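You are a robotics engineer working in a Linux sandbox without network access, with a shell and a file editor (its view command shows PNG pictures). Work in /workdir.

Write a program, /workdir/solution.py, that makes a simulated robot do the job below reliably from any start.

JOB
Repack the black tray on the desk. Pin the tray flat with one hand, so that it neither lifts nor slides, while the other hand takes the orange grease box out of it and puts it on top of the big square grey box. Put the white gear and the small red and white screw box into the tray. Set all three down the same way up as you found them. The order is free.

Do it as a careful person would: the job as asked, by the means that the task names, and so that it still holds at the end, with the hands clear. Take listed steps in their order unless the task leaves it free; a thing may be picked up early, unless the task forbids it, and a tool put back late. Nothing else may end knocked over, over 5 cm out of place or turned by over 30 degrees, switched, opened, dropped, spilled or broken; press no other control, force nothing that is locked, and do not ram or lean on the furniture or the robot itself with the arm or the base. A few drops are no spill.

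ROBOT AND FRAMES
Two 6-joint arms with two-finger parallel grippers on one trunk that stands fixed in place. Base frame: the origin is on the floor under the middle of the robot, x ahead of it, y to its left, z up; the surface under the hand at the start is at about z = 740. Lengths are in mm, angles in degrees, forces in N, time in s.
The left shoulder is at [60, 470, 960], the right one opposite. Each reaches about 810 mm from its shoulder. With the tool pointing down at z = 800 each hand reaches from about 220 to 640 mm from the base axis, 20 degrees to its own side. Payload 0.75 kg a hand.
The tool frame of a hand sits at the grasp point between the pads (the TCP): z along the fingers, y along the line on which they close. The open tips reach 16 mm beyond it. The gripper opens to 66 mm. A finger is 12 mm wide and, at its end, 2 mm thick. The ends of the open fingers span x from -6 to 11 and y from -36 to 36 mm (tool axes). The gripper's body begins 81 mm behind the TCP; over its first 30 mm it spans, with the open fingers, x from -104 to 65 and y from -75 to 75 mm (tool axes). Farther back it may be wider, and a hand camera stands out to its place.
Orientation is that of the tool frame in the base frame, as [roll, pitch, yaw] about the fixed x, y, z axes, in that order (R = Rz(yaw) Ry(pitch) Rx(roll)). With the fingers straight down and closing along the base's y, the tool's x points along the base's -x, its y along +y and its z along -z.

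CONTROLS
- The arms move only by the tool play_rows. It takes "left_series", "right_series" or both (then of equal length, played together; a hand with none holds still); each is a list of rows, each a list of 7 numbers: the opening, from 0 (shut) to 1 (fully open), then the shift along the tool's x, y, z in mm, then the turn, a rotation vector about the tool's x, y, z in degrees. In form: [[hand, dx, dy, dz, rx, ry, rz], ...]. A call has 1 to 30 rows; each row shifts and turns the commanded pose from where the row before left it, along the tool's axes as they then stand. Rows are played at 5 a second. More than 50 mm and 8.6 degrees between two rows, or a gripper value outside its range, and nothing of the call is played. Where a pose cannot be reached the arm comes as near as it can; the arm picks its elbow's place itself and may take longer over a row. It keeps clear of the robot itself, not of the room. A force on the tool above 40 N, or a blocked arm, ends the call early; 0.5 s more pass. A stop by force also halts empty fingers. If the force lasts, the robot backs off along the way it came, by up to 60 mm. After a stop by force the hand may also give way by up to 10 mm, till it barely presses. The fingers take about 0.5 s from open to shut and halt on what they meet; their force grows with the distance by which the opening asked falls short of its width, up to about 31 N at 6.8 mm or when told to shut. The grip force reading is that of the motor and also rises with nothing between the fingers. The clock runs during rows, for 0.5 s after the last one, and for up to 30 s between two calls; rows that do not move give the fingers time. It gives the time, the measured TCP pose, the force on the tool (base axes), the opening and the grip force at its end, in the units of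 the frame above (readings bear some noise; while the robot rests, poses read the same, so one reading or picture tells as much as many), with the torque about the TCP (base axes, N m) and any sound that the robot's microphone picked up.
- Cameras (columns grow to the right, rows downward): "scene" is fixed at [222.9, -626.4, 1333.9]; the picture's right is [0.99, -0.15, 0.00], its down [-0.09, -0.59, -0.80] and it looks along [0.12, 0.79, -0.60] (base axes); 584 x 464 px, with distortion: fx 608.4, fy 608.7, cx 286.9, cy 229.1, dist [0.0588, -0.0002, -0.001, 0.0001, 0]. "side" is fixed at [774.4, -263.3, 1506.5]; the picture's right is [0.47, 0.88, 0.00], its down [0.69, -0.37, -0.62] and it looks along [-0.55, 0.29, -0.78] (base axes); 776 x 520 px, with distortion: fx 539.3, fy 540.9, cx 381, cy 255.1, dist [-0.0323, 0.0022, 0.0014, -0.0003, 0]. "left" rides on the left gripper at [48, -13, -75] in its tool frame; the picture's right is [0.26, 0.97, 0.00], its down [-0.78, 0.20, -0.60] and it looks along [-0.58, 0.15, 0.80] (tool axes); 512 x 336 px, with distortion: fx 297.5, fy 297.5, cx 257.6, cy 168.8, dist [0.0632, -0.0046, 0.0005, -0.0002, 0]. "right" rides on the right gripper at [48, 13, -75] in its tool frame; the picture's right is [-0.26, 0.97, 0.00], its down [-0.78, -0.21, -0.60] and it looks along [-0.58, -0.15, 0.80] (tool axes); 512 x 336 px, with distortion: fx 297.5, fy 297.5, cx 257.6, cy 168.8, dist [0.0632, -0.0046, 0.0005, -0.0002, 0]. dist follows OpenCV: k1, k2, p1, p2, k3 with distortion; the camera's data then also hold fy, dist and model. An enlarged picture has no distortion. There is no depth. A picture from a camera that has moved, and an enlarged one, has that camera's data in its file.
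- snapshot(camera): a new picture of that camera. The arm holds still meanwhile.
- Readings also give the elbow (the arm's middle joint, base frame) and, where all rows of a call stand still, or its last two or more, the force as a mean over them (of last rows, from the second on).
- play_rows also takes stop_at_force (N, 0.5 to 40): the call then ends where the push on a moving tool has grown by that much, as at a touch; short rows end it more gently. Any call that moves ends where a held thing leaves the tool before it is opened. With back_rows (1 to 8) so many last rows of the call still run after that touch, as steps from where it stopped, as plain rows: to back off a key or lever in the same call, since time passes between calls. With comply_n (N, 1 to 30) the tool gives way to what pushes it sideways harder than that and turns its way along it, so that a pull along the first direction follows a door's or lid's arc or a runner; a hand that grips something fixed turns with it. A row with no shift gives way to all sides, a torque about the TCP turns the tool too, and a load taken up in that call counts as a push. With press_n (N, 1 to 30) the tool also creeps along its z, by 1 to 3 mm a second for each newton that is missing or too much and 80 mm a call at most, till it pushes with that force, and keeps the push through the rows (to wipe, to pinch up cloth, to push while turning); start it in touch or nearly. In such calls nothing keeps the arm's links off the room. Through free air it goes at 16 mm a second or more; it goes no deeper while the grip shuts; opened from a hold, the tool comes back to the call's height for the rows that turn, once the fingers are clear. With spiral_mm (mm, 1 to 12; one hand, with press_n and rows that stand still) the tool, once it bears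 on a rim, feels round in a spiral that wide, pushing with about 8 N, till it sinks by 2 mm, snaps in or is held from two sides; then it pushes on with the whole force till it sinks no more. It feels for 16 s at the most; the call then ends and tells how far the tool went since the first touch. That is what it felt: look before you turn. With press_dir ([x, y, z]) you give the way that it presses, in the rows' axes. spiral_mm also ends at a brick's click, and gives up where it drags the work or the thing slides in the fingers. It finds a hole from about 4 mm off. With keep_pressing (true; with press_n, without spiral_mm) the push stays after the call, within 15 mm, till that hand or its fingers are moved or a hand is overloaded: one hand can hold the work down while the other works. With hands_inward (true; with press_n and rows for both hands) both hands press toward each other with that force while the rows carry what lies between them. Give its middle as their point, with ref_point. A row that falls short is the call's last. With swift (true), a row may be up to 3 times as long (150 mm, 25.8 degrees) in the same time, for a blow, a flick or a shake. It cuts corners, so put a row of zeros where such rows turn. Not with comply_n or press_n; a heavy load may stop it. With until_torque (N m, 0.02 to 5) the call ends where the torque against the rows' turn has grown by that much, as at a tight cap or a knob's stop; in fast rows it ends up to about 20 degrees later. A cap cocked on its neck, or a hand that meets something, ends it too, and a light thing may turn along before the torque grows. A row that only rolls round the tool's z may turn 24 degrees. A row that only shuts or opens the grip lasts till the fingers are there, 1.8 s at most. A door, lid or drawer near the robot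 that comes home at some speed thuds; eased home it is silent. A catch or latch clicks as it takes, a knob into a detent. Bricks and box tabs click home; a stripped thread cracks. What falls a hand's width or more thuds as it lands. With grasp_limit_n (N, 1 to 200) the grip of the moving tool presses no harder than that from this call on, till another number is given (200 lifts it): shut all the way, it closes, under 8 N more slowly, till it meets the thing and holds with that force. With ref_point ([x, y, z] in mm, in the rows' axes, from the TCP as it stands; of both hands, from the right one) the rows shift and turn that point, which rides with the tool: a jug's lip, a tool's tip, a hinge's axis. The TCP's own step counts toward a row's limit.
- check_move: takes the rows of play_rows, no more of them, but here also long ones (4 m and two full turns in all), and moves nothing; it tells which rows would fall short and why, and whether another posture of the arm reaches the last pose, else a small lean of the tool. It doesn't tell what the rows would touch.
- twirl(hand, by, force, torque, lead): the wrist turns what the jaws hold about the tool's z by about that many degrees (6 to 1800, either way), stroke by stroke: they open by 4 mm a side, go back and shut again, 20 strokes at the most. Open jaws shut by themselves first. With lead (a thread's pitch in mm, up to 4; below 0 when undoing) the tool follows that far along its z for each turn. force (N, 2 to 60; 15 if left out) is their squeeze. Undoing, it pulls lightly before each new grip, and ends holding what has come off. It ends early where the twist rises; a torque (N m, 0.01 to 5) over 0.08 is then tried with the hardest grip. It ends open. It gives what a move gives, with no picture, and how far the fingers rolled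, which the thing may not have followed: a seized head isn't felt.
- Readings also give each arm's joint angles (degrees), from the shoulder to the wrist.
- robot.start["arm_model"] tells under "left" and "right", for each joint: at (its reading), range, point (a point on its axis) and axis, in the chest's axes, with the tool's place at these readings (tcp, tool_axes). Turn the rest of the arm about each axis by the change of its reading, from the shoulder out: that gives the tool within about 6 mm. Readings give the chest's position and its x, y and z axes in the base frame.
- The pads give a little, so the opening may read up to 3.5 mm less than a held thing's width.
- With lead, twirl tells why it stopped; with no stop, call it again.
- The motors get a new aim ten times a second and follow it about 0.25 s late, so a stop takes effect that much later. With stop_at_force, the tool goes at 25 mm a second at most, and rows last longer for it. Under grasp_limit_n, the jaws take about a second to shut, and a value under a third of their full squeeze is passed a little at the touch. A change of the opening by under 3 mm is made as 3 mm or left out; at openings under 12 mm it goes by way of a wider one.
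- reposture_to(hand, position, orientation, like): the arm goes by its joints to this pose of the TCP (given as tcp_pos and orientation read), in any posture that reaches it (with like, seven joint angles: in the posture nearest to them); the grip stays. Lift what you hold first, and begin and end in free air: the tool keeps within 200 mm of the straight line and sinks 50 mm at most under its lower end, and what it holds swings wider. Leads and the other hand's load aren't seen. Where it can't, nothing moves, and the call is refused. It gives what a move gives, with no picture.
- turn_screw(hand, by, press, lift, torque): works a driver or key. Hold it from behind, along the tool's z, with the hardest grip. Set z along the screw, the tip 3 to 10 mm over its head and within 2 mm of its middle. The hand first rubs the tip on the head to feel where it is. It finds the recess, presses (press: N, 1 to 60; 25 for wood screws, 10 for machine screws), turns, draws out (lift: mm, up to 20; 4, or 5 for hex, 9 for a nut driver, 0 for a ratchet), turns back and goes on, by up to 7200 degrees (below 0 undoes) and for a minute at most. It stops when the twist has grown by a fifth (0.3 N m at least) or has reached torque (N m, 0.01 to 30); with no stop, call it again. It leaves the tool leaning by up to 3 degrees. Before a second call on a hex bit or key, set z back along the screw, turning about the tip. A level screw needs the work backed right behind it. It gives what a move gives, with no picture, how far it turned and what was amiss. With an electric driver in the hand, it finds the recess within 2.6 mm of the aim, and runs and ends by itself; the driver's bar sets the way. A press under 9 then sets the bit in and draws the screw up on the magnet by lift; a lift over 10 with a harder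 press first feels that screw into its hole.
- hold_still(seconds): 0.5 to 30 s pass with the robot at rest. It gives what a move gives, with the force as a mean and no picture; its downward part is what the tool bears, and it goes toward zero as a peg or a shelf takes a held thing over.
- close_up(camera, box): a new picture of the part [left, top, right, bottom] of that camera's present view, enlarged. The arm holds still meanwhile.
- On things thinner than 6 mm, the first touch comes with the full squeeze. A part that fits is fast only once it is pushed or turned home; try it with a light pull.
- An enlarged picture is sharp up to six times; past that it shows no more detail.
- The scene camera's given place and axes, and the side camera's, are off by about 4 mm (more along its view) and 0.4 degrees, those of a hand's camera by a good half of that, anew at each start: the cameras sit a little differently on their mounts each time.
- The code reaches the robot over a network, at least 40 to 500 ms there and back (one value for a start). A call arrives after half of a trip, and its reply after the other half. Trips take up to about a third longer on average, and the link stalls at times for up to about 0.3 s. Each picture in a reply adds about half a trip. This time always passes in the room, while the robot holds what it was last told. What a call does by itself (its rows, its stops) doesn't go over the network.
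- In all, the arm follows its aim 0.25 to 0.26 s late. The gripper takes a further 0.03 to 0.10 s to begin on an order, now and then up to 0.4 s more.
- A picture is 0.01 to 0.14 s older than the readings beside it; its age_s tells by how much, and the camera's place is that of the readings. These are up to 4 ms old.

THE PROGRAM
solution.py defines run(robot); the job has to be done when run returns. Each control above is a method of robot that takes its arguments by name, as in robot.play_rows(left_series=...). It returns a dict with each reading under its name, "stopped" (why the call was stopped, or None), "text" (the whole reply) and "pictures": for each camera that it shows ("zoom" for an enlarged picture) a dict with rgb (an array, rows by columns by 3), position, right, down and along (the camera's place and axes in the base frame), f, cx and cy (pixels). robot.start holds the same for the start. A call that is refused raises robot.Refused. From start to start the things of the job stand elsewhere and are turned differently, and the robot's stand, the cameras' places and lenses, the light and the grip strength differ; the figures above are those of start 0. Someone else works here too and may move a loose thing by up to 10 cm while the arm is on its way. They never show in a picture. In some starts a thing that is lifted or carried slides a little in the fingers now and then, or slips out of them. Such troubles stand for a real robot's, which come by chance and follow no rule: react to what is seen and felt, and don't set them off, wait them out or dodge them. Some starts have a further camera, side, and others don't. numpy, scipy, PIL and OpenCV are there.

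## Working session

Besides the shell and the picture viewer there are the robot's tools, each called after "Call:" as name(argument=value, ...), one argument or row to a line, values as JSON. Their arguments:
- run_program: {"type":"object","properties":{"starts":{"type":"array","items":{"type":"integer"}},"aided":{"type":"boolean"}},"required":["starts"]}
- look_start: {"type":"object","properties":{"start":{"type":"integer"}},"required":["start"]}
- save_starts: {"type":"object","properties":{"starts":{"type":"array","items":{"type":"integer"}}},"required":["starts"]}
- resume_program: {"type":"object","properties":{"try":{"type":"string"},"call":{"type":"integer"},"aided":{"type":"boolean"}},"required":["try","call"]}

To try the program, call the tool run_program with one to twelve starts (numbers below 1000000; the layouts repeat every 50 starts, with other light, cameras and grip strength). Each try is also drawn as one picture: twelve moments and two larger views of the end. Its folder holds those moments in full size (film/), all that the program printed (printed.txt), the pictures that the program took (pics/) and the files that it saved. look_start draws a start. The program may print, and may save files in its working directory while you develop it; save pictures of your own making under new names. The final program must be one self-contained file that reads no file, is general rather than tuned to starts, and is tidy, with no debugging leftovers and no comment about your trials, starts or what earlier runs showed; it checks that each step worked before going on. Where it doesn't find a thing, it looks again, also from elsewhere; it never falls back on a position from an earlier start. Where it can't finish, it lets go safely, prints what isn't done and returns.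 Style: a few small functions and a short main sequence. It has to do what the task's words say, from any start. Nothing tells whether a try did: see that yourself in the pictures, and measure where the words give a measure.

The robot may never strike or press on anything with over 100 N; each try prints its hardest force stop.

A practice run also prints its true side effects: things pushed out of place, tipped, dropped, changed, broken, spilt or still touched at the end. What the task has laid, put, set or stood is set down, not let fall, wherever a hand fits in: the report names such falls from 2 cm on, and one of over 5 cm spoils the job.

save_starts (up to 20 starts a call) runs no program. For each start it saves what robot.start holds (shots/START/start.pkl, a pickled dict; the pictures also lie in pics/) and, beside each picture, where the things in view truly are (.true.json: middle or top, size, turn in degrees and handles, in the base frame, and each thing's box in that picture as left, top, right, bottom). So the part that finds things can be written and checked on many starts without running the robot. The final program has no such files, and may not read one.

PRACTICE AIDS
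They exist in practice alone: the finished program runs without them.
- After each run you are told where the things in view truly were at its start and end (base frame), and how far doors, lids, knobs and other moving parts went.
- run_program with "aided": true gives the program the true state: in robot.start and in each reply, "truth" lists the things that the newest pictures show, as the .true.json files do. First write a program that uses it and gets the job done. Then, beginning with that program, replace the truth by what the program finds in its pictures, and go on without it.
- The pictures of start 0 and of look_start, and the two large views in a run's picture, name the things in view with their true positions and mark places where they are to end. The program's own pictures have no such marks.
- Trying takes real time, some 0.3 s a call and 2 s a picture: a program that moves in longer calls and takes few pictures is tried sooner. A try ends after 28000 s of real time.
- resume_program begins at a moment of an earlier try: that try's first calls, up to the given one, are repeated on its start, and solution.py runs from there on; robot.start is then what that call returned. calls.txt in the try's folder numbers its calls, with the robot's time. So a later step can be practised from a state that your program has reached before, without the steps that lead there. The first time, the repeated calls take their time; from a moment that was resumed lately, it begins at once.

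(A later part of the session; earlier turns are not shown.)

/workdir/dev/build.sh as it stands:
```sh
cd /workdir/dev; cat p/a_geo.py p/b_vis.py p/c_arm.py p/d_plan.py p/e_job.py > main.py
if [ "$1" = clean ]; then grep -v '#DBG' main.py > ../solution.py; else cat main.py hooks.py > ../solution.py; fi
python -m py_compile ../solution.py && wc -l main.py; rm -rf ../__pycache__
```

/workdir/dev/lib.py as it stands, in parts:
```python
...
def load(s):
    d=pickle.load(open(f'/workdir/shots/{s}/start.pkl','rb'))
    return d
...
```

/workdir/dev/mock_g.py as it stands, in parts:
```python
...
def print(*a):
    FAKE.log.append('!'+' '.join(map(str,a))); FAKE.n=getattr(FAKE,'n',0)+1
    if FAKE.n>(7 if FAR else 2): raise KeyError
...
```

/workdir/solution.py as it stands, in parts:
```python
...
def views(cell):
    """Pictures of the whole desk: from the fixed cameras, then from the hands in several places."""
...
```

View /workdir/runs/029_start442/film.png

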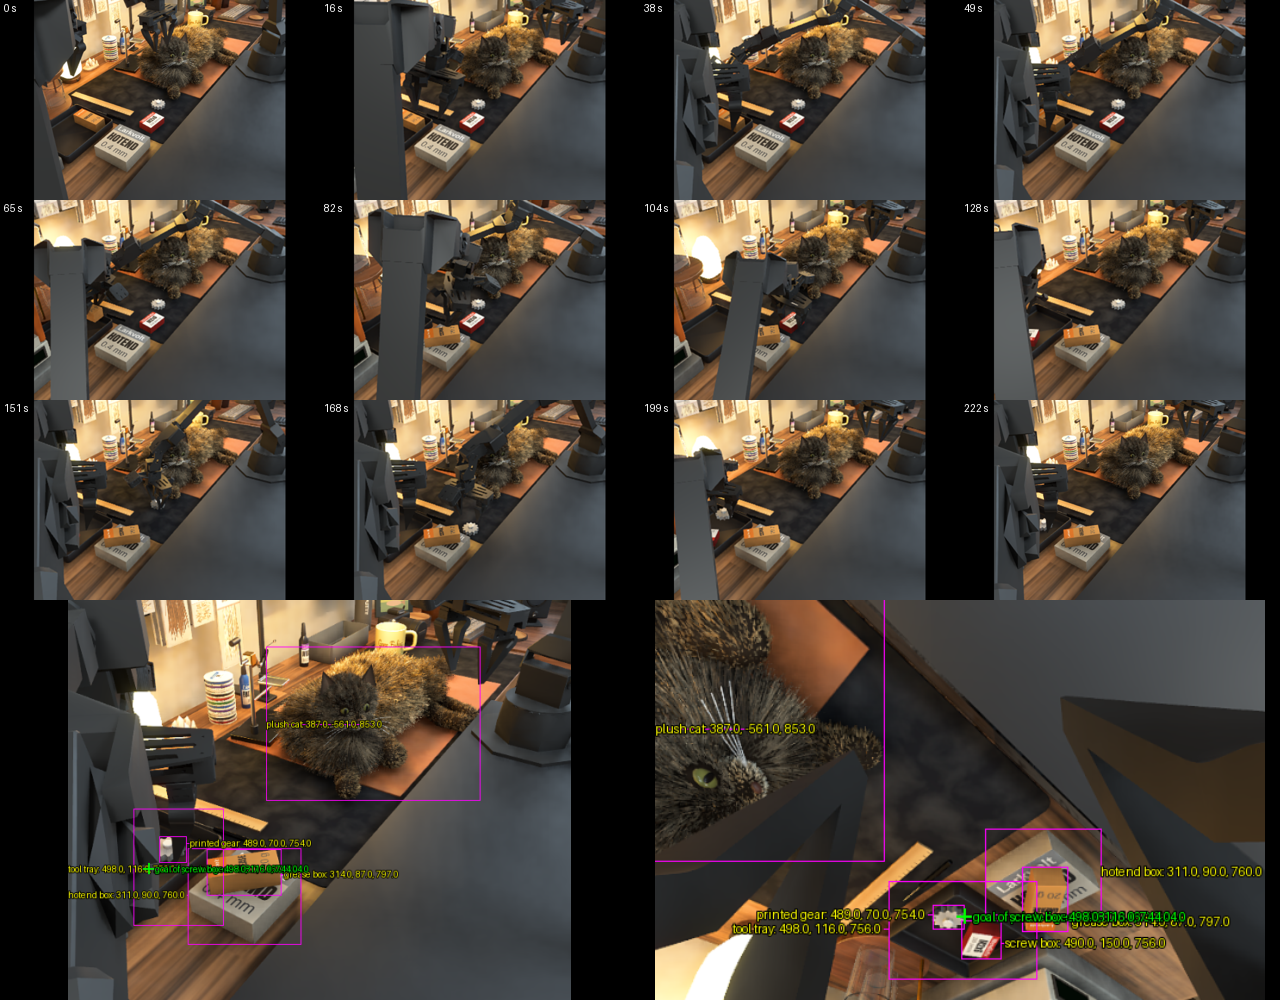

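```bash
cd /workdir; ls runs/029_start442 runs/029_start442/pics runs/029_start442/film; cut -c1-220 runs/029_start442/calls.txt | sed -n 1,70p; cat dev/hooks.py; cat dev/summ.py
```

```text
runs/029_start442:
calls.txt
film
film.png
pics
printed.txt
solution.py

runs/029_start442/film:
00_0s.png
01_16s.png
02_38s.png
03_49s.png
04_65s.png
05_82s.png
06_104s.png
07_128s.png
08_151s.png
09_168s.png
10_199s.png
11_222s.png

runs/029_start442/pics:
000_left.json
000_left.png
000_right.json
000_right.png
000_scene.json
000_scene.png
000_side.json
000_side.png
001_scene.json
001_scene.png
002_side.json
002_side.png
008_left.json
008_left.png
012_right.json
012_right.png
014_right.json
014_right.png
029_left.json
029_left.png
031_left.json
031_left.png
041_left.json
041_left.png
051_left.json
051_left.png
059_left.json
059_left.png
062_left.json
062_left.png
064_left.json
064_left.png
074_left.json
074_left.png
084_left.json
084_left.png
089_right.json
089_right.png
091_right.json
091_right.png
094_right.json
094_right.png
104_right.json
104_right.png
114_right.json
114_right.png
119_left.json
119_left.png
121_left.json
121_left.png
123_left.json
123_left.png
134_left.json
134_left.png
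143_left.json
143_left.png
145_scene.json
145_scene.png
146_side.json
146_side.png
1 0.1 s snapshot
2 4.8 s snapshot
3 10.3 s play_rows
4 13.8 s play_rows
5 16.4 s play_rows
6 16.6 s snapshot
7 20.2 s play_rows
8 24.7 s play_rows
9 24.8 s snapshot
10 27.4 s play_rows
11 27.5 s snapshot
12 32.5 s play_rows
13 37.8 s play_rows
14 39.2 s play_rows
15 40.7 s play_rows
16 43.0 s play_rows
17 45.2 s play_rows
18 47.5 s play_rows
19 49.1 s play_rows
20 54.4 s play_rows
21 54.5 s snapshot
22 55.9 s play_rows
23 56.0 s snapshot
24 57.4 s play_rows
25 58.7 s play_rows
26 59.9 s play_rows
27 61.2 s play_rows
28 62.6 s play_rows
29 65.1 s play_rows
30 69.9 s play_rows
31 70.1 s snapshot
32 71.5 s play_rows
33 73.3 s play_rows
34 74.6 s play_rows
35 75.8 s play_rows
36 76.9 s play_rows
37 78.4 s play_rows
38 80.8 s play_rows
39 81.0 s snapshot
40 82.5 s play_rows
41 83.7 s play_rows
42 91.2 s play_rows
43 92.9 s play_rows
44 94.8 s play_rows
45 94.9 s snapshot
46 97.7 s play_rows
47 97.8 s snapshot
48 99.6 s play_rows
49 99.8 s snapshot
50 101.2 s play_rows
51 102.4 s play_rows
52 103.9 s play_rows
53 105.3 s play_rows
54 107.8 s play_rows
55 114.5 s play_rows
56 116.1 s play_rows
57 116.3 s snapshot
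58 119.5 s play_rows
59 120.8 s play_rows
60 122.1 s play_rows
61 123.3 s play_rows
62 124.4 s play_rows
63 125.8 s play_rows
64 128.3 s play_rows
65 128.5 s snapshot
66 134.4 s play_rows
67 136.0 s play_rows
68 139.1 s play_rows
69 139.3 s snapshot
70 141.2 s play_rows


# ---- dev hooks
import pickle, traceback
np.set_printoptions(suppress=True, linewidth=200, precision=1)
TN = {TRAY: 'tool tray', GREASE: 'grease box', GREY: 'hotend box', SCREWS: 'screw box', GEAR: 'printed gear'}
DEV = {'truth': {}, 'n': 0, 'views': [], 't': 0, 'calls': 0}
def F(v, d=0): return '[' + ' '.join(f'{a:.{d}f}' for a in np.ravel(v)) + ']'
LOGF = open('log.txt', 'w')
_print = print
def L(*a): _print(f"{DEV['calls']:3d} {DEV['t']:5.0f}", *a, file=LOGF, flush=True)
class Spy:
    def __init__(s, robot): s._r = robot; s._see(robot.start)
    def _see(s, r):
        DEV['t'] = r.get('time_s', DEV['t']); DEV['reply'] = {**DEV.get('reply', {}), **r}; DEV['last'] = r
        for t in r.get('truth') or []:
            if 'centre' in t: DEV['truth'][t['name']] = t
    def __getattr__(s, k):
        f = getattr(s._r, k)
        if k in ('play_rows', 'snapshot', 'hold_still', 'check_move', 'close_up'):
            def g(**a):
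                r = f(**a); DEV['calls'] += 1; s._see(r)
                if r.get('stopped'): L('STOPPED', r['stopped'], {k: v for k, v in r.items() if 'force' in k})
                odd = [l for l in r.get('text', '').splitlines() if any(w in l.lower() for w in ('short', 'sound', 'thud', 'near', 'itself', 'longer'))]
                if odd: L('TEXT', ' | '.join(odd)[:300])
                if 'press_n' in a: L('press', {k: v for k, v in r.items() if 'right' in k and ('press' in k or 'mean' in k)})
                return r
            return g
        return f
_recognise = recognise
def recognise(view, thing, reach):
    recognise.dbg = []; fit.dbg = None; before = deepcopy(view.world)
    ok = _recognise(view, thing, reach); w = view.world; t = DEV['truth'].get(TN[thing.name]); e = ''
    if ok:
        n = w.thing(thing.name)
        e = 'at ' + F([n.x, n.y, n.foot, n.yaw]) + (F([n.lean, n.tilt]) if abs(n.lean) + abs(n.tilt) > .5 else '') + (' j ' + F(w.mean[SLOTS[view.camera]][6:], 1) if view.arm else '')
        if t: e += ' err ' + F([n.x - t['centre'][0], n.y - t['centre'][1], n.foot - t['foot_top_z'][0], wrap(n.yaw - t['yaw'], SYMMETRY[thing.name])], 1)
    if t and t['foot_top_z'][1] - t['foot_top_z'][0] > thing.size[2] + 1.5 + 8 * (thing.name == GEAR): e += f" TILTED {t['foot_top_z']}"
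    DEV['n'] += 1
    L(f"see#{DEV['n']}", view.camera, thing.name, reach, 'OK' if ok else 'NO', ' '.join('(%.2f %d %.2f %.0f %.2f)' % d for d in recognise.dbg), e)
    im = view.picture['rgb'][:, :, ::-1].copy()
    if fit.dbg:
        for a, b, s_, h_ in zip(*(recognise.fit if ok else fit.dbg)):
            if s_: cv2.line(im, tuple((a * 16).astype(int)), tuple((b * 16).astype(int)), (0, 255, 0) if h_ > .4 else (0, 0, 255), 1, cv2.LINE_AA, 4)
    cv2.putText(im, f"{DEV['n']} {view.camera} {thing.name} {ok}", (5, 20), 0, .6, (255, 255, 0), 2)
    cv2.imwrite(f"see{DEV['n']:02d}.jpg", im)
    DEV['views'].append(dict(camera=view.camera, picture={k: v for k, v in view.picture.items()}, world=(before.mean, before.cov, before.known),
                             thing=dict(thing.__dict__), reach=reach, ok=ok, truth=dict(DEV['truth']), q={a.name: a.q for a in DEV['cell'].arms}, width={a.name: a.width for a in DEV['cell'].arms}))
    return ok
_move = Arm.follow
def move(s, poses, step, pressing=False, **k):
    goal = poses[-1]
    _move(s, poses, step, pressing, **k); r = DEV['reply']
    L('  move', s.name[0], F(goal), 'off', F(s.pose() - goal, 1), 'F', F(r[s.name + '_ft_force']), 'w %.1f' % s.width, 'P' * pressing, 'e%.0f' % s.q[2])
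Arm.follow = move
def traced(cls, name, show):
    f = getattr(cls, name) if cls else globals()[name]
    def g(*a, **k):
        r = f(*a, **k); L(name, show(r, *a)); return r
    setattr(cls, name, g) if cls else globals().__setitem__(name, g)
traced(Arm, 'grip', lambda r, s, o: f"{s.name[0]} {o} -> {s.width} force {DEV['reply'][s.name + '_grip_force']}")
traced(Arm, 'press_down', lambda r, s: f"{F(s.pose(), 1)} F {F(DEV['reply'][s.name + '_ft_force'])}")
traced(None, 'plan_pinned', lambda r, *a: f"{r.risk:.1f} pin {F(r.pin)} grasp {F(r.grasp)} land {F(r.landing)}" if r.arm else 'NONE')
traced(None, 'transfer', lambda r, c, o, t, *a: f"{t.name} risk {o.risk:.1f} done")
def tray_truth(tag):
    r = DEV['last']; DEV['cell'].robot.snapshot(camera='right'); t = DEV['truth'][TN[TRAY]]
    L('TRAY', tag, t['centre'], t['yaw'], t['foot_top_z'], r.get('right_still pressing with'), F(DEV['cell'].right.pose(), 1), F(DEV['reply']['right_ft_force']), 'pic', DEV['calls']); DEV['views'].append(dict(tag=tag, picture=dict(DEV['last']['pictures']['right']), world=deepcopy((DEV['cell'].world.mean, DEV['cell'].world.cov, DEV['cell'].world.known)), truth=dict(DEV['truth']), q={a.name: a.q for a in DEV['cell'].arms}, width={a.name: a.width for a in DEV['cell'].arms}))
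def after(name, tag, cls=None):
    f = getattr(cls, name) if cls else globals()[name]
    def g(*a, **k):
        r = f(*a, **k)
        if 'truth' in DEV['reply'] and DEV['cell'].right.width < 5 and DEV['cell'].right.pose()[2] < 880: tray_truth(tag)
        return r
    setattr(cls, name, g) if cls else globals().__setitem__(name, g)
after('unpack', 'unpinned'); after('pin', 'pinned'); after('take', 'taken'); after('set_down', 'set')
_pd = Arm.press_down
def pd(s):
    if 'truth' in DEV['reply']: tray_truth('hover')
    _pd(s)
Arm.press_down = pd
def print(*a): L('PRINT', *a); _print(*a)
_Cell = Cell.__init__
def init(s, robot): _Cell(s, robot); DEV['cell'] = s
Cell.__init__ = init
_run = run
def run(robot):
    try: _run(Spy(robot))
    except Exception:
        L(traceback.format_exc()); _print(traceback.format_exc()[-200:])
    pickle.dump(DEV['views'], open('views.pkl', 'wb'))
import sys,glob,re,numpy as np
for d in sorted(glob.glob(f'/workdir/runs/{sys.argv[1]}*'),key=lambda s:int(s.split('start')[-1])):
    L=open(d+'/log.txt').read().splitlines(); out=[]; tray=[]; nos=[]
    for l in L:
        w=l.split(None,2); body=w[2] if len(w)>2 else l
        if body.startswith(('PRINT','STOPPED','TEXT')) and 'PRINT stopped' not in body or 'Error' in l: out.append(f'   {w[0]} '+re.sub(r'\(the readings.*|; the commanded.*','',body)[:130])
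        if body.startswith('TRAY'):
            m=re.match(r'TRAY (\w+) \[(.*?)\] (\S+) \[(.*?)\] (\S+)',body); tray.append((m[1],np.array(eval(m[2]))[:2],float(m[3]),m[4]))
        if body.startswith('see#') and ' NO ' in body and ' 0 NO' not in body:
            m=re.match(r'see#(\d+) (\w+) (\w+)',body); nos.append(f'{m[1]}:{m[2][:2]}-{m[3][:4]}')
        if body.startswith('plan_pinned'): pin=np.array(re.search(r'pin \[(.*?)\]',body)[1].split(),float) if 'pin [' in body else None
        if body.startswith('press_down'): tray.append(('dz',np.array(re.search(r'\[(.*?)\]',body)[1].split(),float)[2]-pin[2]))
    t0=next((t for t in tray if t[0]!='dz'),None)
    print(d.split('/')[-1],L[-1].split()[:2],' '.join(f'dz{t[1]:.0f}' if t[0]=='dz' else f'{t[0][0]}{np.linalg.norm(t[1]-t0[1]):.0f}/{t[2]-t0[2]:.0f}' for t in tray),'| NO',' '.join(nos)); 
    for o in out[:12]: print(o)
```

```bash
cd /workdir/dev; sh build.sh
```

```text
1174 main.py
```

Call:
run_program(
  starts=[436,442,444,449,438],
  aided=true,
)

```text
start 436: the program ran to its end; ended at 325 s after 156 calls; force stops 0; side effects: none; picture: runs/030_start436/film.png
truly, at the start (base frame, mm): tool tray middle [540.0, 117.0, 756.0], turned -90.0 degrees; grease box middle [530.0, 55.0, 761.0], turned -90.0 degrees; hotend box middle [325.0, 104.0, 760.0], turned 61.0 degrees; printed gear middle [338.0, -146.0, 753.0], turned 179.0 degrees; tool tray top [540.0, 117.0, 744.0], turned -90.0 degrees; screw box middle [335.0, -45.0, 755.0], turned 169.0 degrees; printer door middle [475.0, 410.0, 1046.0], turned to -0.0 degrees (shut 0.0, open 115.0); printer stop button middle [473.0, 405.0, 821.0], slid to -0.0 (shut 0.0, open 3.0); printer start button middle [473.0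, 445.0, 821.0], slid to -0.0 (shut 0.0, open 3.0); bodkin middle [500.0, -14.0, 747.0], turned 5.0 degrees; printer model dial middle [463.0, 510.0, 818.0], turned to -60.0 degrees (shut -60.0, open 60.0); build plate middle [644.0, 425.0, 916.0], turned -90.0 degrees; ruler middle [580.0, -55.0, 745.0], turned -86.0 degrees; decanter middle [735.0, 76.0, 999.0], turned -75.0 degrees; printer heated bed middle [677.0, 425.0, 908.0], slid to -0.0 (shut 0.0, open 252.0); whisky glass middle [699.0, 46.0, 799.0], turned -90.0 degrees
truly, at the end (base frame, mm): tool tray middle [540.0, 118.0, 756.0], turned -91.0 degrees; grease box middle [324.0, 102.0, 797.0], turned -75.0 degrees; hotend box middle [326.0, 103.0, 760.0], turned 61.0 degrees; printed gear middle [559.0, 70.0, 754.0], turned -124.0 degrees; tool tray top [540.0, 118.0, 744.0], turned -91.0 degrees; screw box middle [533.0, 141.0, 756.0], turned -150.0 degrees; printer door middle [475.0, 410.0, 1046.0], turned to -0.0 degrees (shut 0.0, open 115.0); printer stop button middle [473.0, 405.0, 821.0], slid to -0.0 (shut 0.0, open 3.0); printer start button middle [473.0, 445.0, 821.0], slid to -0.0 (shut 0.0, open 3.0); printer model dial middle [463.0, 510.0, 818.0], turned to -60.0 degrees (shut -60.0, open 60.0); printer power switch middle [469.0, 575.0, 819.0], turned to -18.0 degrees (shut -18.0, open 18.0); build plate middle [644.0, 425.0, 916.0], turned -90.0 degrees
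truly, parts that move: printer door turns from 0 (shut) to 115 (open) degrees: -0 at the start, -0 to -0 on the way, -0 at the end; printer stop button slides from 0 (shut) to 3 (open) mm: -0 at the start, -0 to -0 on the way, -0 at the end; printer start button slides from 0 (shut) to 3 (open) mm: -0 at the start, -0 to -0 on the way, -0 at the end; printer model dial turns from -60 (shut) to 60 (open) degrees: -60 at the start, -60 to -60 on the way, -60 at the end; printer heated bed slides from 0 (shut) to 252 (open) mm: -0 at the start, -0 to -0 on the way, -0 at the end; desk vise crank turns from 0 (shut) to 360 (open) degrees: 0 at the start, 0 to 0 on the way, 0 at the end; printer power switch turns from -18 (shut) to 18 (open) degrees: -18 at the start, -18 to -18 on the way, -18 at the end; desk vise cam lever turns from 0 (shut) to 70 (open) degrees: -0 at the start, -0 to -0 on the way, -0 at the end
the fingers do not get down beside the grease box

start 442: the program ran to its end; ended at 242 s after 130 calls; force stops 0; side effects: none; picture: runs/030_start442/film.png
truly, at the start (base frame, mm): tool tray middle [490.0, 117.0, 756.0], turned -90.0 degrees; grease box middle [480.0, 55.0, 761.0], turned -90.0 degrees; hotend box middle [311.0, 90.0, 760.0], turned -180.0 degrees; printed gear middle [345.0, -157.0, 753.0], turned 147.0 degrees; tool tray top [490.0, 117.0, 744.0], turned -90.0 degrees; screw box middle [303.0, -52.0, 755.0], turned -97.0 degrees; printer door middle [425.0, 410.0, 1046.0], turned to 0.0 degrees (shut 0.0, open 115.0); bodkin middle [450.0, -14.0, 747.0], turned 5.0 degrees; printer stop button middle [423.0, 405.0, 821.0], slid to -0.0 (shut 0.0, open 3.0); printer start button middle [423.0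, 445.0, 821.0], slid to -0.0 (shut 0.0, open 3.0); ruler middle [530.0, -55.0, 745.0], turned -86.0 degrees; build plate middle [594.0, 425.0, 916.0], turned -90.0 degrees; desk vise crank middle [610.0, -324.0, 933.0], turned to 0.0 degrees (shut 0.0, open 360.0); decanter stopper middle [685.0, 78.0, 1104.0], turned -75.0 degrees; decanter middle [685.0, 76.0, 999.0], turned -75.0 degrees; printer heated bed middle [627.0, 425.0, 908.0], slid to -0.0 (shut 0.0, open 252.0)
truly, at the end (base frame, mm): tool tray middle [492.0, 115.0, 756.0], turned -90.0 degrees; grease box middle [314.0, 90.0, 797.0], turned -45.0 degrees; hotend box middle [311.0, 90.0, 760.0], turned 180.0 degrees; printed gear middle [487.0, 69.0, 754.0], turned 161.0 degrees; tool tray top [492.0, 115.0, 744.0], turned -90.0 degrees; screw box middle [495.0, 151.0, 756.0], turned 30.0 degrees; printer door middle [425.0, 410.0, 1046.0], turned to 0.0 degrees (shut 0.0, open 115.0); printer stop button middle [423.0, 405.0, 821.0], slid to -0.0 (shut 0.0, open 3.0); printer start button middle [423.0, 445.0, 821.0], slid to -0.0 (shut 0.0, open 3.0); printer model dial middle [413.0, 510.0, 818.0], turned to -60.0 degrees (shut -60.0, open 60.0); printer power switch middle [419.0, 575.0, 819.0], turned to -18.0 degrees (shut -18.0, open 18.0); printer heated bed middle [627.0, 425.0, 908.0], slid to -0.0 (shut 0.0, open 252.0); plush cat middle [387.0, -561.0, 853.0], turned -90.0 degrees
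truly, parts that move: printer door turns from 0 (shut) to 115 (open) degrees: 0 at the start, 0 to 0 on the way, 0 at the end; printer stop button slides from 0 (shut) to 3 (open) mm: -0 at the start, -0 to -0 on the way, -0 at the end; printer start button slides from 0 (shut) to 3 (open) mm: -0 at the start, -0 to -0 on the way, -0 at the end; desk vise crank turns from 0 (shut) to 360 (open) degrees: 0 at the start, 0 to 0 on the way, 0 at the end; printer heated bed slides from 0 (shut) to 252 (open) mm: -0 at the start, -0 to -0 on the way, -0 at the end; printer model dial turns from -60 (shut) to 60 (open) degrees: -60 at the start, -60 to -60 on the way, -60 at the end; salt lamp button slides from 0 (shut) to 3 (open) mm: -0 at the start, -0 to -0 on the way, -0 at the end; printer power switch turns from -18 (shut) to 18 (open) degrees: -18 at the start, -18 to -18 on the way, -18 at the end
the screw box is not under the left hand

start 444: the program ran to its end; ended at 209 s after 106 calls; force stops 0; side effects: none; picture: runs/030_start444/film.png
truly, at the start (base frame, mm): tool tray middle [478.0, 125.0, 756.0], turned -87.0 degrees; grease box middle [471.0, 62.0, 761.0], turned -87.0 degrees; hotend box middle [297.0, 180.0, 760.0], turned 72.0 degrees; printed gear middle [394.0, -116.0, 753.0], turned 180.0 degrees; tool tray top [478.0, 125.0, 744.0], turned -87.0 degrees; screw box middle [267.0, -25.0, 755.0], turned -146.0 degrees; bodkin middle [450.0, -14.0, 747.0], turned 5.0 degrees; ruler middle [530.0, -55.0, 745.0], turned -86.0 degrees; printer door middle [425.0, 410.0, 1046.0], turned to 0.0 degrees (shut 0.0, open 115.0); decanter middle [685.0, 76.0, 999.0], turned -75.0 degrees; whisky glass middle [649.0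, 46.0, 799.0], turned -90.0 degrees; printer stop button middle [424.0, 405.0, 821.0], slid to -0.0 (shut 0.0, open 3.0); whisky stand middle [685.0, 76.0, 822.0], turned -90.0 degrees; decanter stopper middle [685.0, 78.0, 1104.0], turned -75.0 degrees; feeder fourth feed button middle [508.0, 290.0, 1331.0], slid to -0.0 (shut 0.0, open 3.0); printer start button middle [424.0, 445.0, 821.0], slid to -0.0 (shut 0.0, open 3.0)
truly, at the end (base frame, mm): tool tray middle [480.0, 122.0, 756.0], turned -87.0 degrees; grease box middle [293.0, 177.0, 797.0], turned -109.0 degrees; hotend box middle [298.0, 178.0, 760.0], turned 72.0 degrees; printed gear middle [519.0, 74.0, 754.0], turned -165.0 degrees; tool tray top [480.0, 122.0, 744.0], turned -87.0 degrees; screw box middle [468.0, 161.0, 756.0], turned 93.0 degrees; printer door middle [425.0, 410.0, 1046.0], turned to 0.0 degrees (shut 0.0, open 115.0); printer model dial middle [413.0, 510.0, 818.0], turned to -60.0 degrees (shut -60.0, open 60.0); build plate middle [594.0, 425.0, 916.0], turned -90.0 degrees; feeder fourth feed button middle [508.0, 290.0, 1331.0], slid to -0.0 (shut 0.0, open 3.0); printer heated bed middle [627.0, 425.0, 908.0], slid to -0.0 (shut 0.0, open 252.0); plush cat middle [387.0, -561.0, 853.0], turned -90.0 degrees
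truly, parts that move: printer door turns from 0 (shut) to 115 (open) degrees: 0 at the start, 0 to 0 on the way, 0 at the end; printer stop button slides from 0 (shut) to 3 (open) mm: -0 at the start, -0 to -0 on the way, -0 at the end; feeder fourth feed button slides from 0 (shut) to 3 (open) mm: -0 at the start, -0 to -0 on the way, -0 at the end; printer start button slides from 0 (shut) to 3 (open) mm: -0 at the start, -0 to -0 on the way, -0 at the end; printer model dial turns from -60 (shut) to 60 (open) degrees: -60 at the start, -60 to -60 on the way, -60 at the end; printer heated bed slides from 0 (shut) to 252 (open) mm: -0 at the start, -0 to -0 on the way, -0 at the end; desk vise crank turns from 0 (shut) to 360 (open) degrees: 0 at the start, 0 to 0 on the way, 0 at the end; desk vise cam lever turns from 0 (shut) to 70 (open) degrees: -0 at the start, -0 to -0 on the way, -0 at the end
the gear is not under the left hand

start 449: the program ran to its end; ended at 202 s after 103 calls; force stops 0; side effects: none; picture: runs/030_start449/film.png
truly, at the start (base frame, mm): tool tray middle [490.0, 117.0, 756.0], turned -90.0 degrees; grease box middle [480.0, 55.0, 761.0], turned -90.0 degrees; hotend box middle [313.0, 179.0, 760.0], turned 98.0 degrees; printed gear middle [376.0, -121.0, 753.0], turned -14.0 degrees; tool tray top [490.0, 117.0, 744.0], turned -90.0 degrees; screw box middle [253.0, -44.0, 755.0], turned 89.0 degrees; printer door middle [425.0, 410.0, 1046.0], turned to 0.0 degrees (shut 0.0, open 115.0); bodkin middle [450.0, -14.0, 747.0], turned 5.0 degrees; printer stop button middle [424.0, 405.0, 821.0], slid to -0.0 (shut 0.0, open 3.0); ruler middle [530.0, -55.0, 745.0], turned -86.0 degrees; printer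 start button middle [424.0, 445.0, 821.0], slid to -0.0 (shut 0.0, open 3.0); build plate middle [594.0, 425.0, 916.0], turned -90.0 degrees; decanter middle [685.0, 76.0, 999.0], turned -75.0 degrees; decanter stopper middle [685.0, 78.0, 1104.0], turned -75.0 degrees; printer heated bed middle [627.0, 425.0, 908.0], slid to -0.0 (shut 0.0, open 252.0); printer model dial middle [413.0, 510.0, 818.0], turned to -60.0 degrees (shut -60.0, open 60.0)
truly, at the end (base frame, mm): tool tray middle [489.0, 113.0, 756.0], turned -91.0 degrees; grease box middle [315.0, 179.0, 797.0], turned -126.0 degrees; hotend box middle [315.0, 177.0, 760.0], turned 98.0 degrees; printed gear middle [498.0, 65.0, 754.0], turned -5.0 degrees; tool tray top [489.0, 113.0, 744.0], turned -91.0 degrees; screw box middle [477.0, 148.0, 756.0], turned -151.0 degrees; printer door middle [425.0, 410.0, 1046.0], turned to 0.0 degrees (shut 0.0, open 115.0); printer stop button middle [424.0, 405.0, 821.0], slid to -0.0 (shut 0.0, open 3.0); printer start button middle [424.0, 445.0, 821.0], slid to -0.0 (shut 0.0, open 3.0); printer model dial middle [413.0, 510.0, 818.0], turned to -60.0 degrees (shut -60.0, open 60.0); printer power switch middle [419.0, 575.0, 819.0], turned to -18.0 degrees (shut -18.0, open 18.0); build plate middle [594.0, 425.0, 916.0], turned -90.0 degrees; printer heated bed middle [627.0, 425.0, 908.0], slid to -0.0 (shut 0.0, open 252.0); plush cat middle [387.0, -561.0, 853.0], turned -90.0 degrees
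truly, parts that move: printer door turns from 0 (shut) to 115 (open) degrees: 0 at the start, 0 to 0 on the way, 0 at the end; printer stop button slides from 0 (shut) to 3 (open) mm: -0 at the start, -0 to -0 on the way, -0 at the end; printer start button slides from 0 (shut) to 3 (open) mm: -0 at the start, -0 to -0 on the way, -0 at the end; printer heated bed slides from 0 (shut) to 252 (open) mm: -0 at the start, -0 to -0 on the way, -0 at the end; printer model dial turns from -60 (shut) to 60 (open) degrees: -60 at the start, -60 to -60 on the way, -60 at the end; printer power switch turns from -18 (shut) to 18 (open) degrees: -18 at the start, -18 to -18 on the way, -18 at the end; desk vise crank turns from 0 (shut) to 360 (open) degrees: 0 at the start, 0 to 0 on the way, 0 at the end; salt lamp button slides from 0 (shut) to 3 (open) mm: -0 at the start, -0 to -0 on the way, -0 at the end

start 438: the program ran to its end; ended at 167 s after 96 calls; force stops 0; side effects: none; picture: runs/030_start438/film.png
truly, at the start (base frame, mm): tool tray middle [490.0, 167.0, 756.0], turned -90.0 degrees; grease box middle [480.0, 105.0, 761.0], turned -90.0 degrees; hotend box middle [319.0, 131.0, 760.0], turned -89.0 degrees; printed gear middle [438.0, -68.0, 753.0], turned 40.0 degrees; tool tray top [490.0, 167.0, 744.0], turned -90.0 degrees; screw box middle [263.0, -22.0, 755.0], turned -68.0 degrees; printer door middle [425.0, 460.0, 1046.0], turned to 0.0 degrees (shut 0.0, open 115.0); bodkin middle [450.0, 36.0, 747.0], turned 5.0 degrees; printer stop button middle [424.0, 455.0, 821.0], slid to -0.0 (shut 0.0, open 3.0); desk vise crank middle [610.0, -274.0, 933.0], turned to 0.0 degrees (shut 0.0, open 360.0); ruler middle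 [530.0, -5.0, 745.0], turned -86.0 degrees; printer start button middle [424.0, 495.0, 821.0], slid to -0.0 (shut 0.0, open 3.0); build plate middle [594.0, 475.0, 916.0], turned -90.0 degrees; desk vise cam lever middle [626.0, -307.0, 904.0], turned to -0.0 degrees (shut 0.0, open 70.0); decanter middle [685.0, 126.0, 999.0], turned -75.0 degrees; filament tube middle [600.0, 268.0, 1297.0]
truly, at the end (base frame, mm): tool tray middle [491.0, 162.0, 756.0], turned -89.0 degrees; grease box middle [314.0, 126.0, 797.0], turned -90.0 degrees; hotend box middle [319.0, 131.0, 760.0], turned -89.0 degrees; printed gear middle [508.0, 120.0, 754.0], turned 28.0 degrees; tool tray top [491.0, 162.0, 744.0], turned -89.0 degrees; screw box middle [483.0, 201.0, 756.0], turned -90.0 degrees; printer door middle [425.0, 460.0, 1046.0], turned to 0.0 degrees (shut 0.0, open 115.0); plush cat middle [387.0, -511.0, 853.0], turned -90.0 degrees; bodkin middle [450.0, 36.0, 747.0], turned 5.0 degrees
truly, parts that move: printer door turns from 0 (shut) to 115 (open) degrees: 0 at the start, 0 to 0 on the way, 0 at the end; printer stop button slides from 0 (shut) to 3 (open) mm: -0 at the start, -0 to -0 on the way, -0 at the end; desk vise crank turns from 0 (shut) to 360 (open) degrees: 0 at the start, 0 to 0 on the way, 0 at the end; printer start button slides from 0 (shut) to 3 (open) mm: -0 at the start, -0 to -0 on the way, -0 at the end; desk vise cam lever turns from 0 (shut) to 70 (open) degrees: -0 at the start, -0 to -0 on the way, -0 at the end; printer model dial turns from -60 (shut) to 60 (open) degrees: -60 at the start, -60 to -60 on the way, -60 at the end; printer heated bed slides from 0 (shut) to 252 (open) mm: -0 at the start, -0 to -0 on the way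, -0 at the end; salt lamp button slides from 0 (shut) to 3 (open) mm: -0 at the start, -0 to -0 on the way, -0 at the end
```

```bash
cd /workdir/dev; sh build.sh clean; cmp ../solution.py final_v2.py; python summ.py 030; cat > trayhist.py <<'E'
import sys,glob,pickle,numpy as np
np.set_printoptions(suppress=True,precision=1)
for d in sorted(glob.glob(f'/workdir/runs/{sys.argv[1]}*')):
    V=pickle.load(open(d+'/views.pkl','rb')); last=None; out=[]
    for i,v in enumerate(V):
        t=v['truth'].get('tool tray')
        if not t: continue
        p=np.r_[t['centre'][:2],t['yaw']]
        if last is None: p0=p
        if last is not None and np.abs(p-last).max()>.7:
            out.append(f"{i}:{v.get('tag') or v['camera']+'-'+v['thing']['name']} {p-p0}")
        last=p
    print(d.split('/')[-1],' | '.join(out))
E
python trayhist.py 030; python trayhist.py 027;  python trayhist.py 026; python trayhist.py 025; python trayhist.py 023
```

```text
1174 main.py
030_start436 ['156', '318'] h0/0 dz3 p1/0 h1/0 dz3 p1/-1 t1/-1 s1/-1 u1/-1 | NO 17:sc-grea 18:sc-grea 20:sc-tray 21:sc-tray 22:sc-tray 24:si-grea 25:si-grea 42:le-grey 61:sc-scre 62:sc-scre 65:sc-gear 66:sc-gear 67:sc-tray 68:sc-tray 69:sc-tray
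   26 PRINT the fingers do not get down beside the grease box
030_start438 ['96', '167'] h0/0 dz8 p0/0 t1/0 s2/1 u3/1 | NO 1:sc-grey 4:sc-gear 6:si-grey
030_start442 ['130', '237'] h0/0 dz-3 p1/0 t1/0 s1/0 u1/0 | NO 5:sc-tray 9:le-tray 13:ri-tray 21:le-scre 27:sc-tray 28:sc-tray 29:sc-tray 48:sc-scre 49:sc-scre 52:sc-gear 53:sc-gear 54:sc-tray 55:sc-tray 56:sc-tray
   51 PRINT the screw box is not under the left hand
030_start444 ['106', '205'] h0/0 dz4 p0/0 t0/0 s0/0 u0/0 | NO 1:sc-grey 5:sc-tray 19:le-grey 29:le-gear 35:sc-tray 36:sc-tray 37:sc-tray 48:sc-tray 49:sc-tray 50:sc-tray
   76 PRINT the gear is not under the left hand
030_start449 ['103', '202'] h0/0 dz7 p0/0 t1/0 s1/0 u1/0 | NO 5:sc-tray 6:si-tray 7:sc-tray 8:si-tray 18:ri-tray 35:sc-grey 36:sc-grey 38:sc-scre 39:sc-scre 42:sc-tray 43:sc-tray 44:sc-tray 46:si-grey 47:si-grey 49:si-scre 50:si-scre 51:si-tray 52:si-tray 53:si-tray
030_start436 12:pinned [-1.  0.  0.] | 15:scene-grey box [0. 1. 0.] | 40:pinned [ 0.  1. -1.] | 49:unpinned [-1.  1. -1.] | 54:left-screw box [ 0.  1. -1.]
030_start438 16:left-grease box [ 0. -1.  0.] | 21:set [ 0. -2.  1.] | 23:unpinned [ 0. -3.  1.] | 28:left-screw box [ 1. -3.  1.] | 33:left-gear [ 1. -5.  1.]
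030_start442 14:pinned [1. 1. 0.] | 16:left-grease box [1. 0. 0.] | 20:set [ 1. -1.  0.] | 39:left-screw box [ 3. -2.  0.] | 49:left-gear [ 2. -2.  0.]
030_start444 47:left-gear [ 2. -3.  0.]
030_start449 22:taken [0. 1. 0.] | 32:left-screw box [1. 0. 0.] | 37:left-gear [-1. -4. -1.]
027_start226 14:pinned [-1.  0.  0.] | 15:left-grease box [-1. -1.  0.] | 21:set [-2. -1.  0.] | 28:left-screw box [-1. -2.  0.] | 38:left-gear [-3. -6.  0.]
027_start236 13:pinned [6. 1. 2.] | 21:unpinned [7. 2. 2.] | 26:left-screw box [8. 1. 2.] | 36:left-gear [ 5. -2.  2.]
027_start238 15:taken [1. 0. 0.] | 16:left-grease box [ 1. -1.  0.] | 18:set [ 1. -1.  1.] | 20:unpinned [ 2. -1.  1.] | 30:left-gear [ 0. -3.  0.]
027_start240 12:pinned [1. 0. 0.] | 13:left-grease box [1. 1. 0.] | 15:taken [1. 0. 0.] | 35:left-gear [ 2. -1.  0.]
027_start241 14:pinned [0. 1. 0.] | 17:taken [1. 0. 0.] | 18:left-grease box [1. 1. 0.] | 22:unpinned [0. 1. 0.] | 56:left-screw box [1. 1. 0.]
027_start242 27:pinned [1. 1. 0.] | 36:unpinned [ 0. -1.  0.] | 41:left-screw box [ 1. -1.  0.]
027_start244 16:pinned [-2.  0. -1.] | 30:left-screw box [-1. -1. -1.] | 35:left-gear [-2. -3. -1.]
027_start248 12:pinned [0. 1. 0.] | 15:scene-grey box [0. 0. 0.] | 54:left-screw box [ 1. -1.  0.] | 64:left-gear [1. 0. 0.]
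027_start249 13:pinned [0. 1. 0.] | 26:left-screw box [1. 0. 0.] | 31:left-gear [-1. -4. -1.]
027_start322 12:pinned [1. 0. 0.] | 14:left-grease box [0. 0. 0.] | 15:taken [1. 0. 0.] | 20:unpinned [1. 1. 0.] | 25:left-screw box [1. 0. 0.]
027_start329 12:pinned [1. 2. 0.] | 21:unpinned [0. 1. 0.] | 26:left-screw box [1. 1. 0.] | 31:left-gear [-1. -1. -1.]
027_start335 12:pinned [1. 1. 0.] | 14:left-grease box [1. 2. 0.]
025_start322 9:hover [2. 2. 0.] | 13:taken [2. 1. 0.] | 18:unpinned [6. 5. 0.] | 23:left-screw box [7. 4. 0.] | 33:left-gear [7. 1. 0.]
025_start329 9:hover [1. 1. 0.] | 10:scene-grey box [2. 3. 0.] | 18:hover [3. 4. 0.] | 19:scene-grey box [5. 6. 0.] | 27:hover [6. 8. 0.] | 28:scene-grey box [ 8. 10.  0.] | 36:hover [10. 12.  0.] | 45:hover [11. 12.  0.] | 46:scene-grey box [12. 12.  0.] | 114:set [13. 12.  0.] | 121:left-gear [11. 12.  0.]
025_start335 10:pinned [2. 2. 0.] | 25:pinned [2. 3. 0.] | 29:left-grease box [1. 2. 0.]
023_start206 10:pinned [0. 1. 0.] | 13:taken [ 0.  1. -1.] | 16:set [-1.  1. -1.] | 18:unpinned [-1.  0. -1.] | 23:left-screw box [ 1.  0. -1.] | 33:left-gear [ 2. -2. -1.]
023_start208 11:pinned [2. 2. 0.] | 13:left-grease box [1. 2. 0.] | 19:unpinned [0. 0. 0.] | 24:left-screw box [1. 0. 0.]
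023_start210 13:taken [1. 0. 0.] | 17:set [0. 0. 0.] | 19:unpinned [ 0. -1.  0.] | 47:left-screw box [ 1. -2.  0.]
023_start214 10:pinned [1. 1. 0.] | 13:scene-grey box [0. 0. 0.] | 44:unpinned [ 0. -1.  0.] | 49:left-screw box [ 0. -2.  0.] | 59:left-gear [ 6. -1.  0.]
023_start216 10:pinned [0. 1. 0.] | 11:left-grease box [0. 2. 0.] | 55:pinned [1. 3. 0.] | 56:left-grease box [0. 3. 0.] | 63:unpinned [-1.  2.  0.] | 68:left-screw box [0. 2. 0.]
023_start221 10:pinned [0. 1. 0.] | 28:left-gear [ 0. -2.  0.]
023_start224 14:taken [ 0. -1.  0.]
023_start226 33:left-screw box [1. 0. 0.] | 43:left-gear [-2. -4.  0.]
023_start230 26:pinned [1. 0. 0.] | 33:set [1. 0. 1.] | 45:left-gear [0. 0. 0.]
023_start243 10:pinned [1. 1. 0.] | 11:left-grease box [1. 0. 0.] | 30:taken [2. 0. 1.] | 31:left-grease box [ 2. -1.  1.] | 35:unpinned [ 1. -2.  1.] | 50:left-gear [ 8. -3.  1.]
023_start245 12:left-grease box [0. 1. 0.] | 17:set [-1.  1.  0.] | 24:left-screw box [0. 0. 0.] | 29:left-gear [-2. -2. -1.]
023_start246 28:pinned [1. 1. 0.] | 31:taken [2. 1. 0.] | 97:left-gear [-2. -2.  0.]
```

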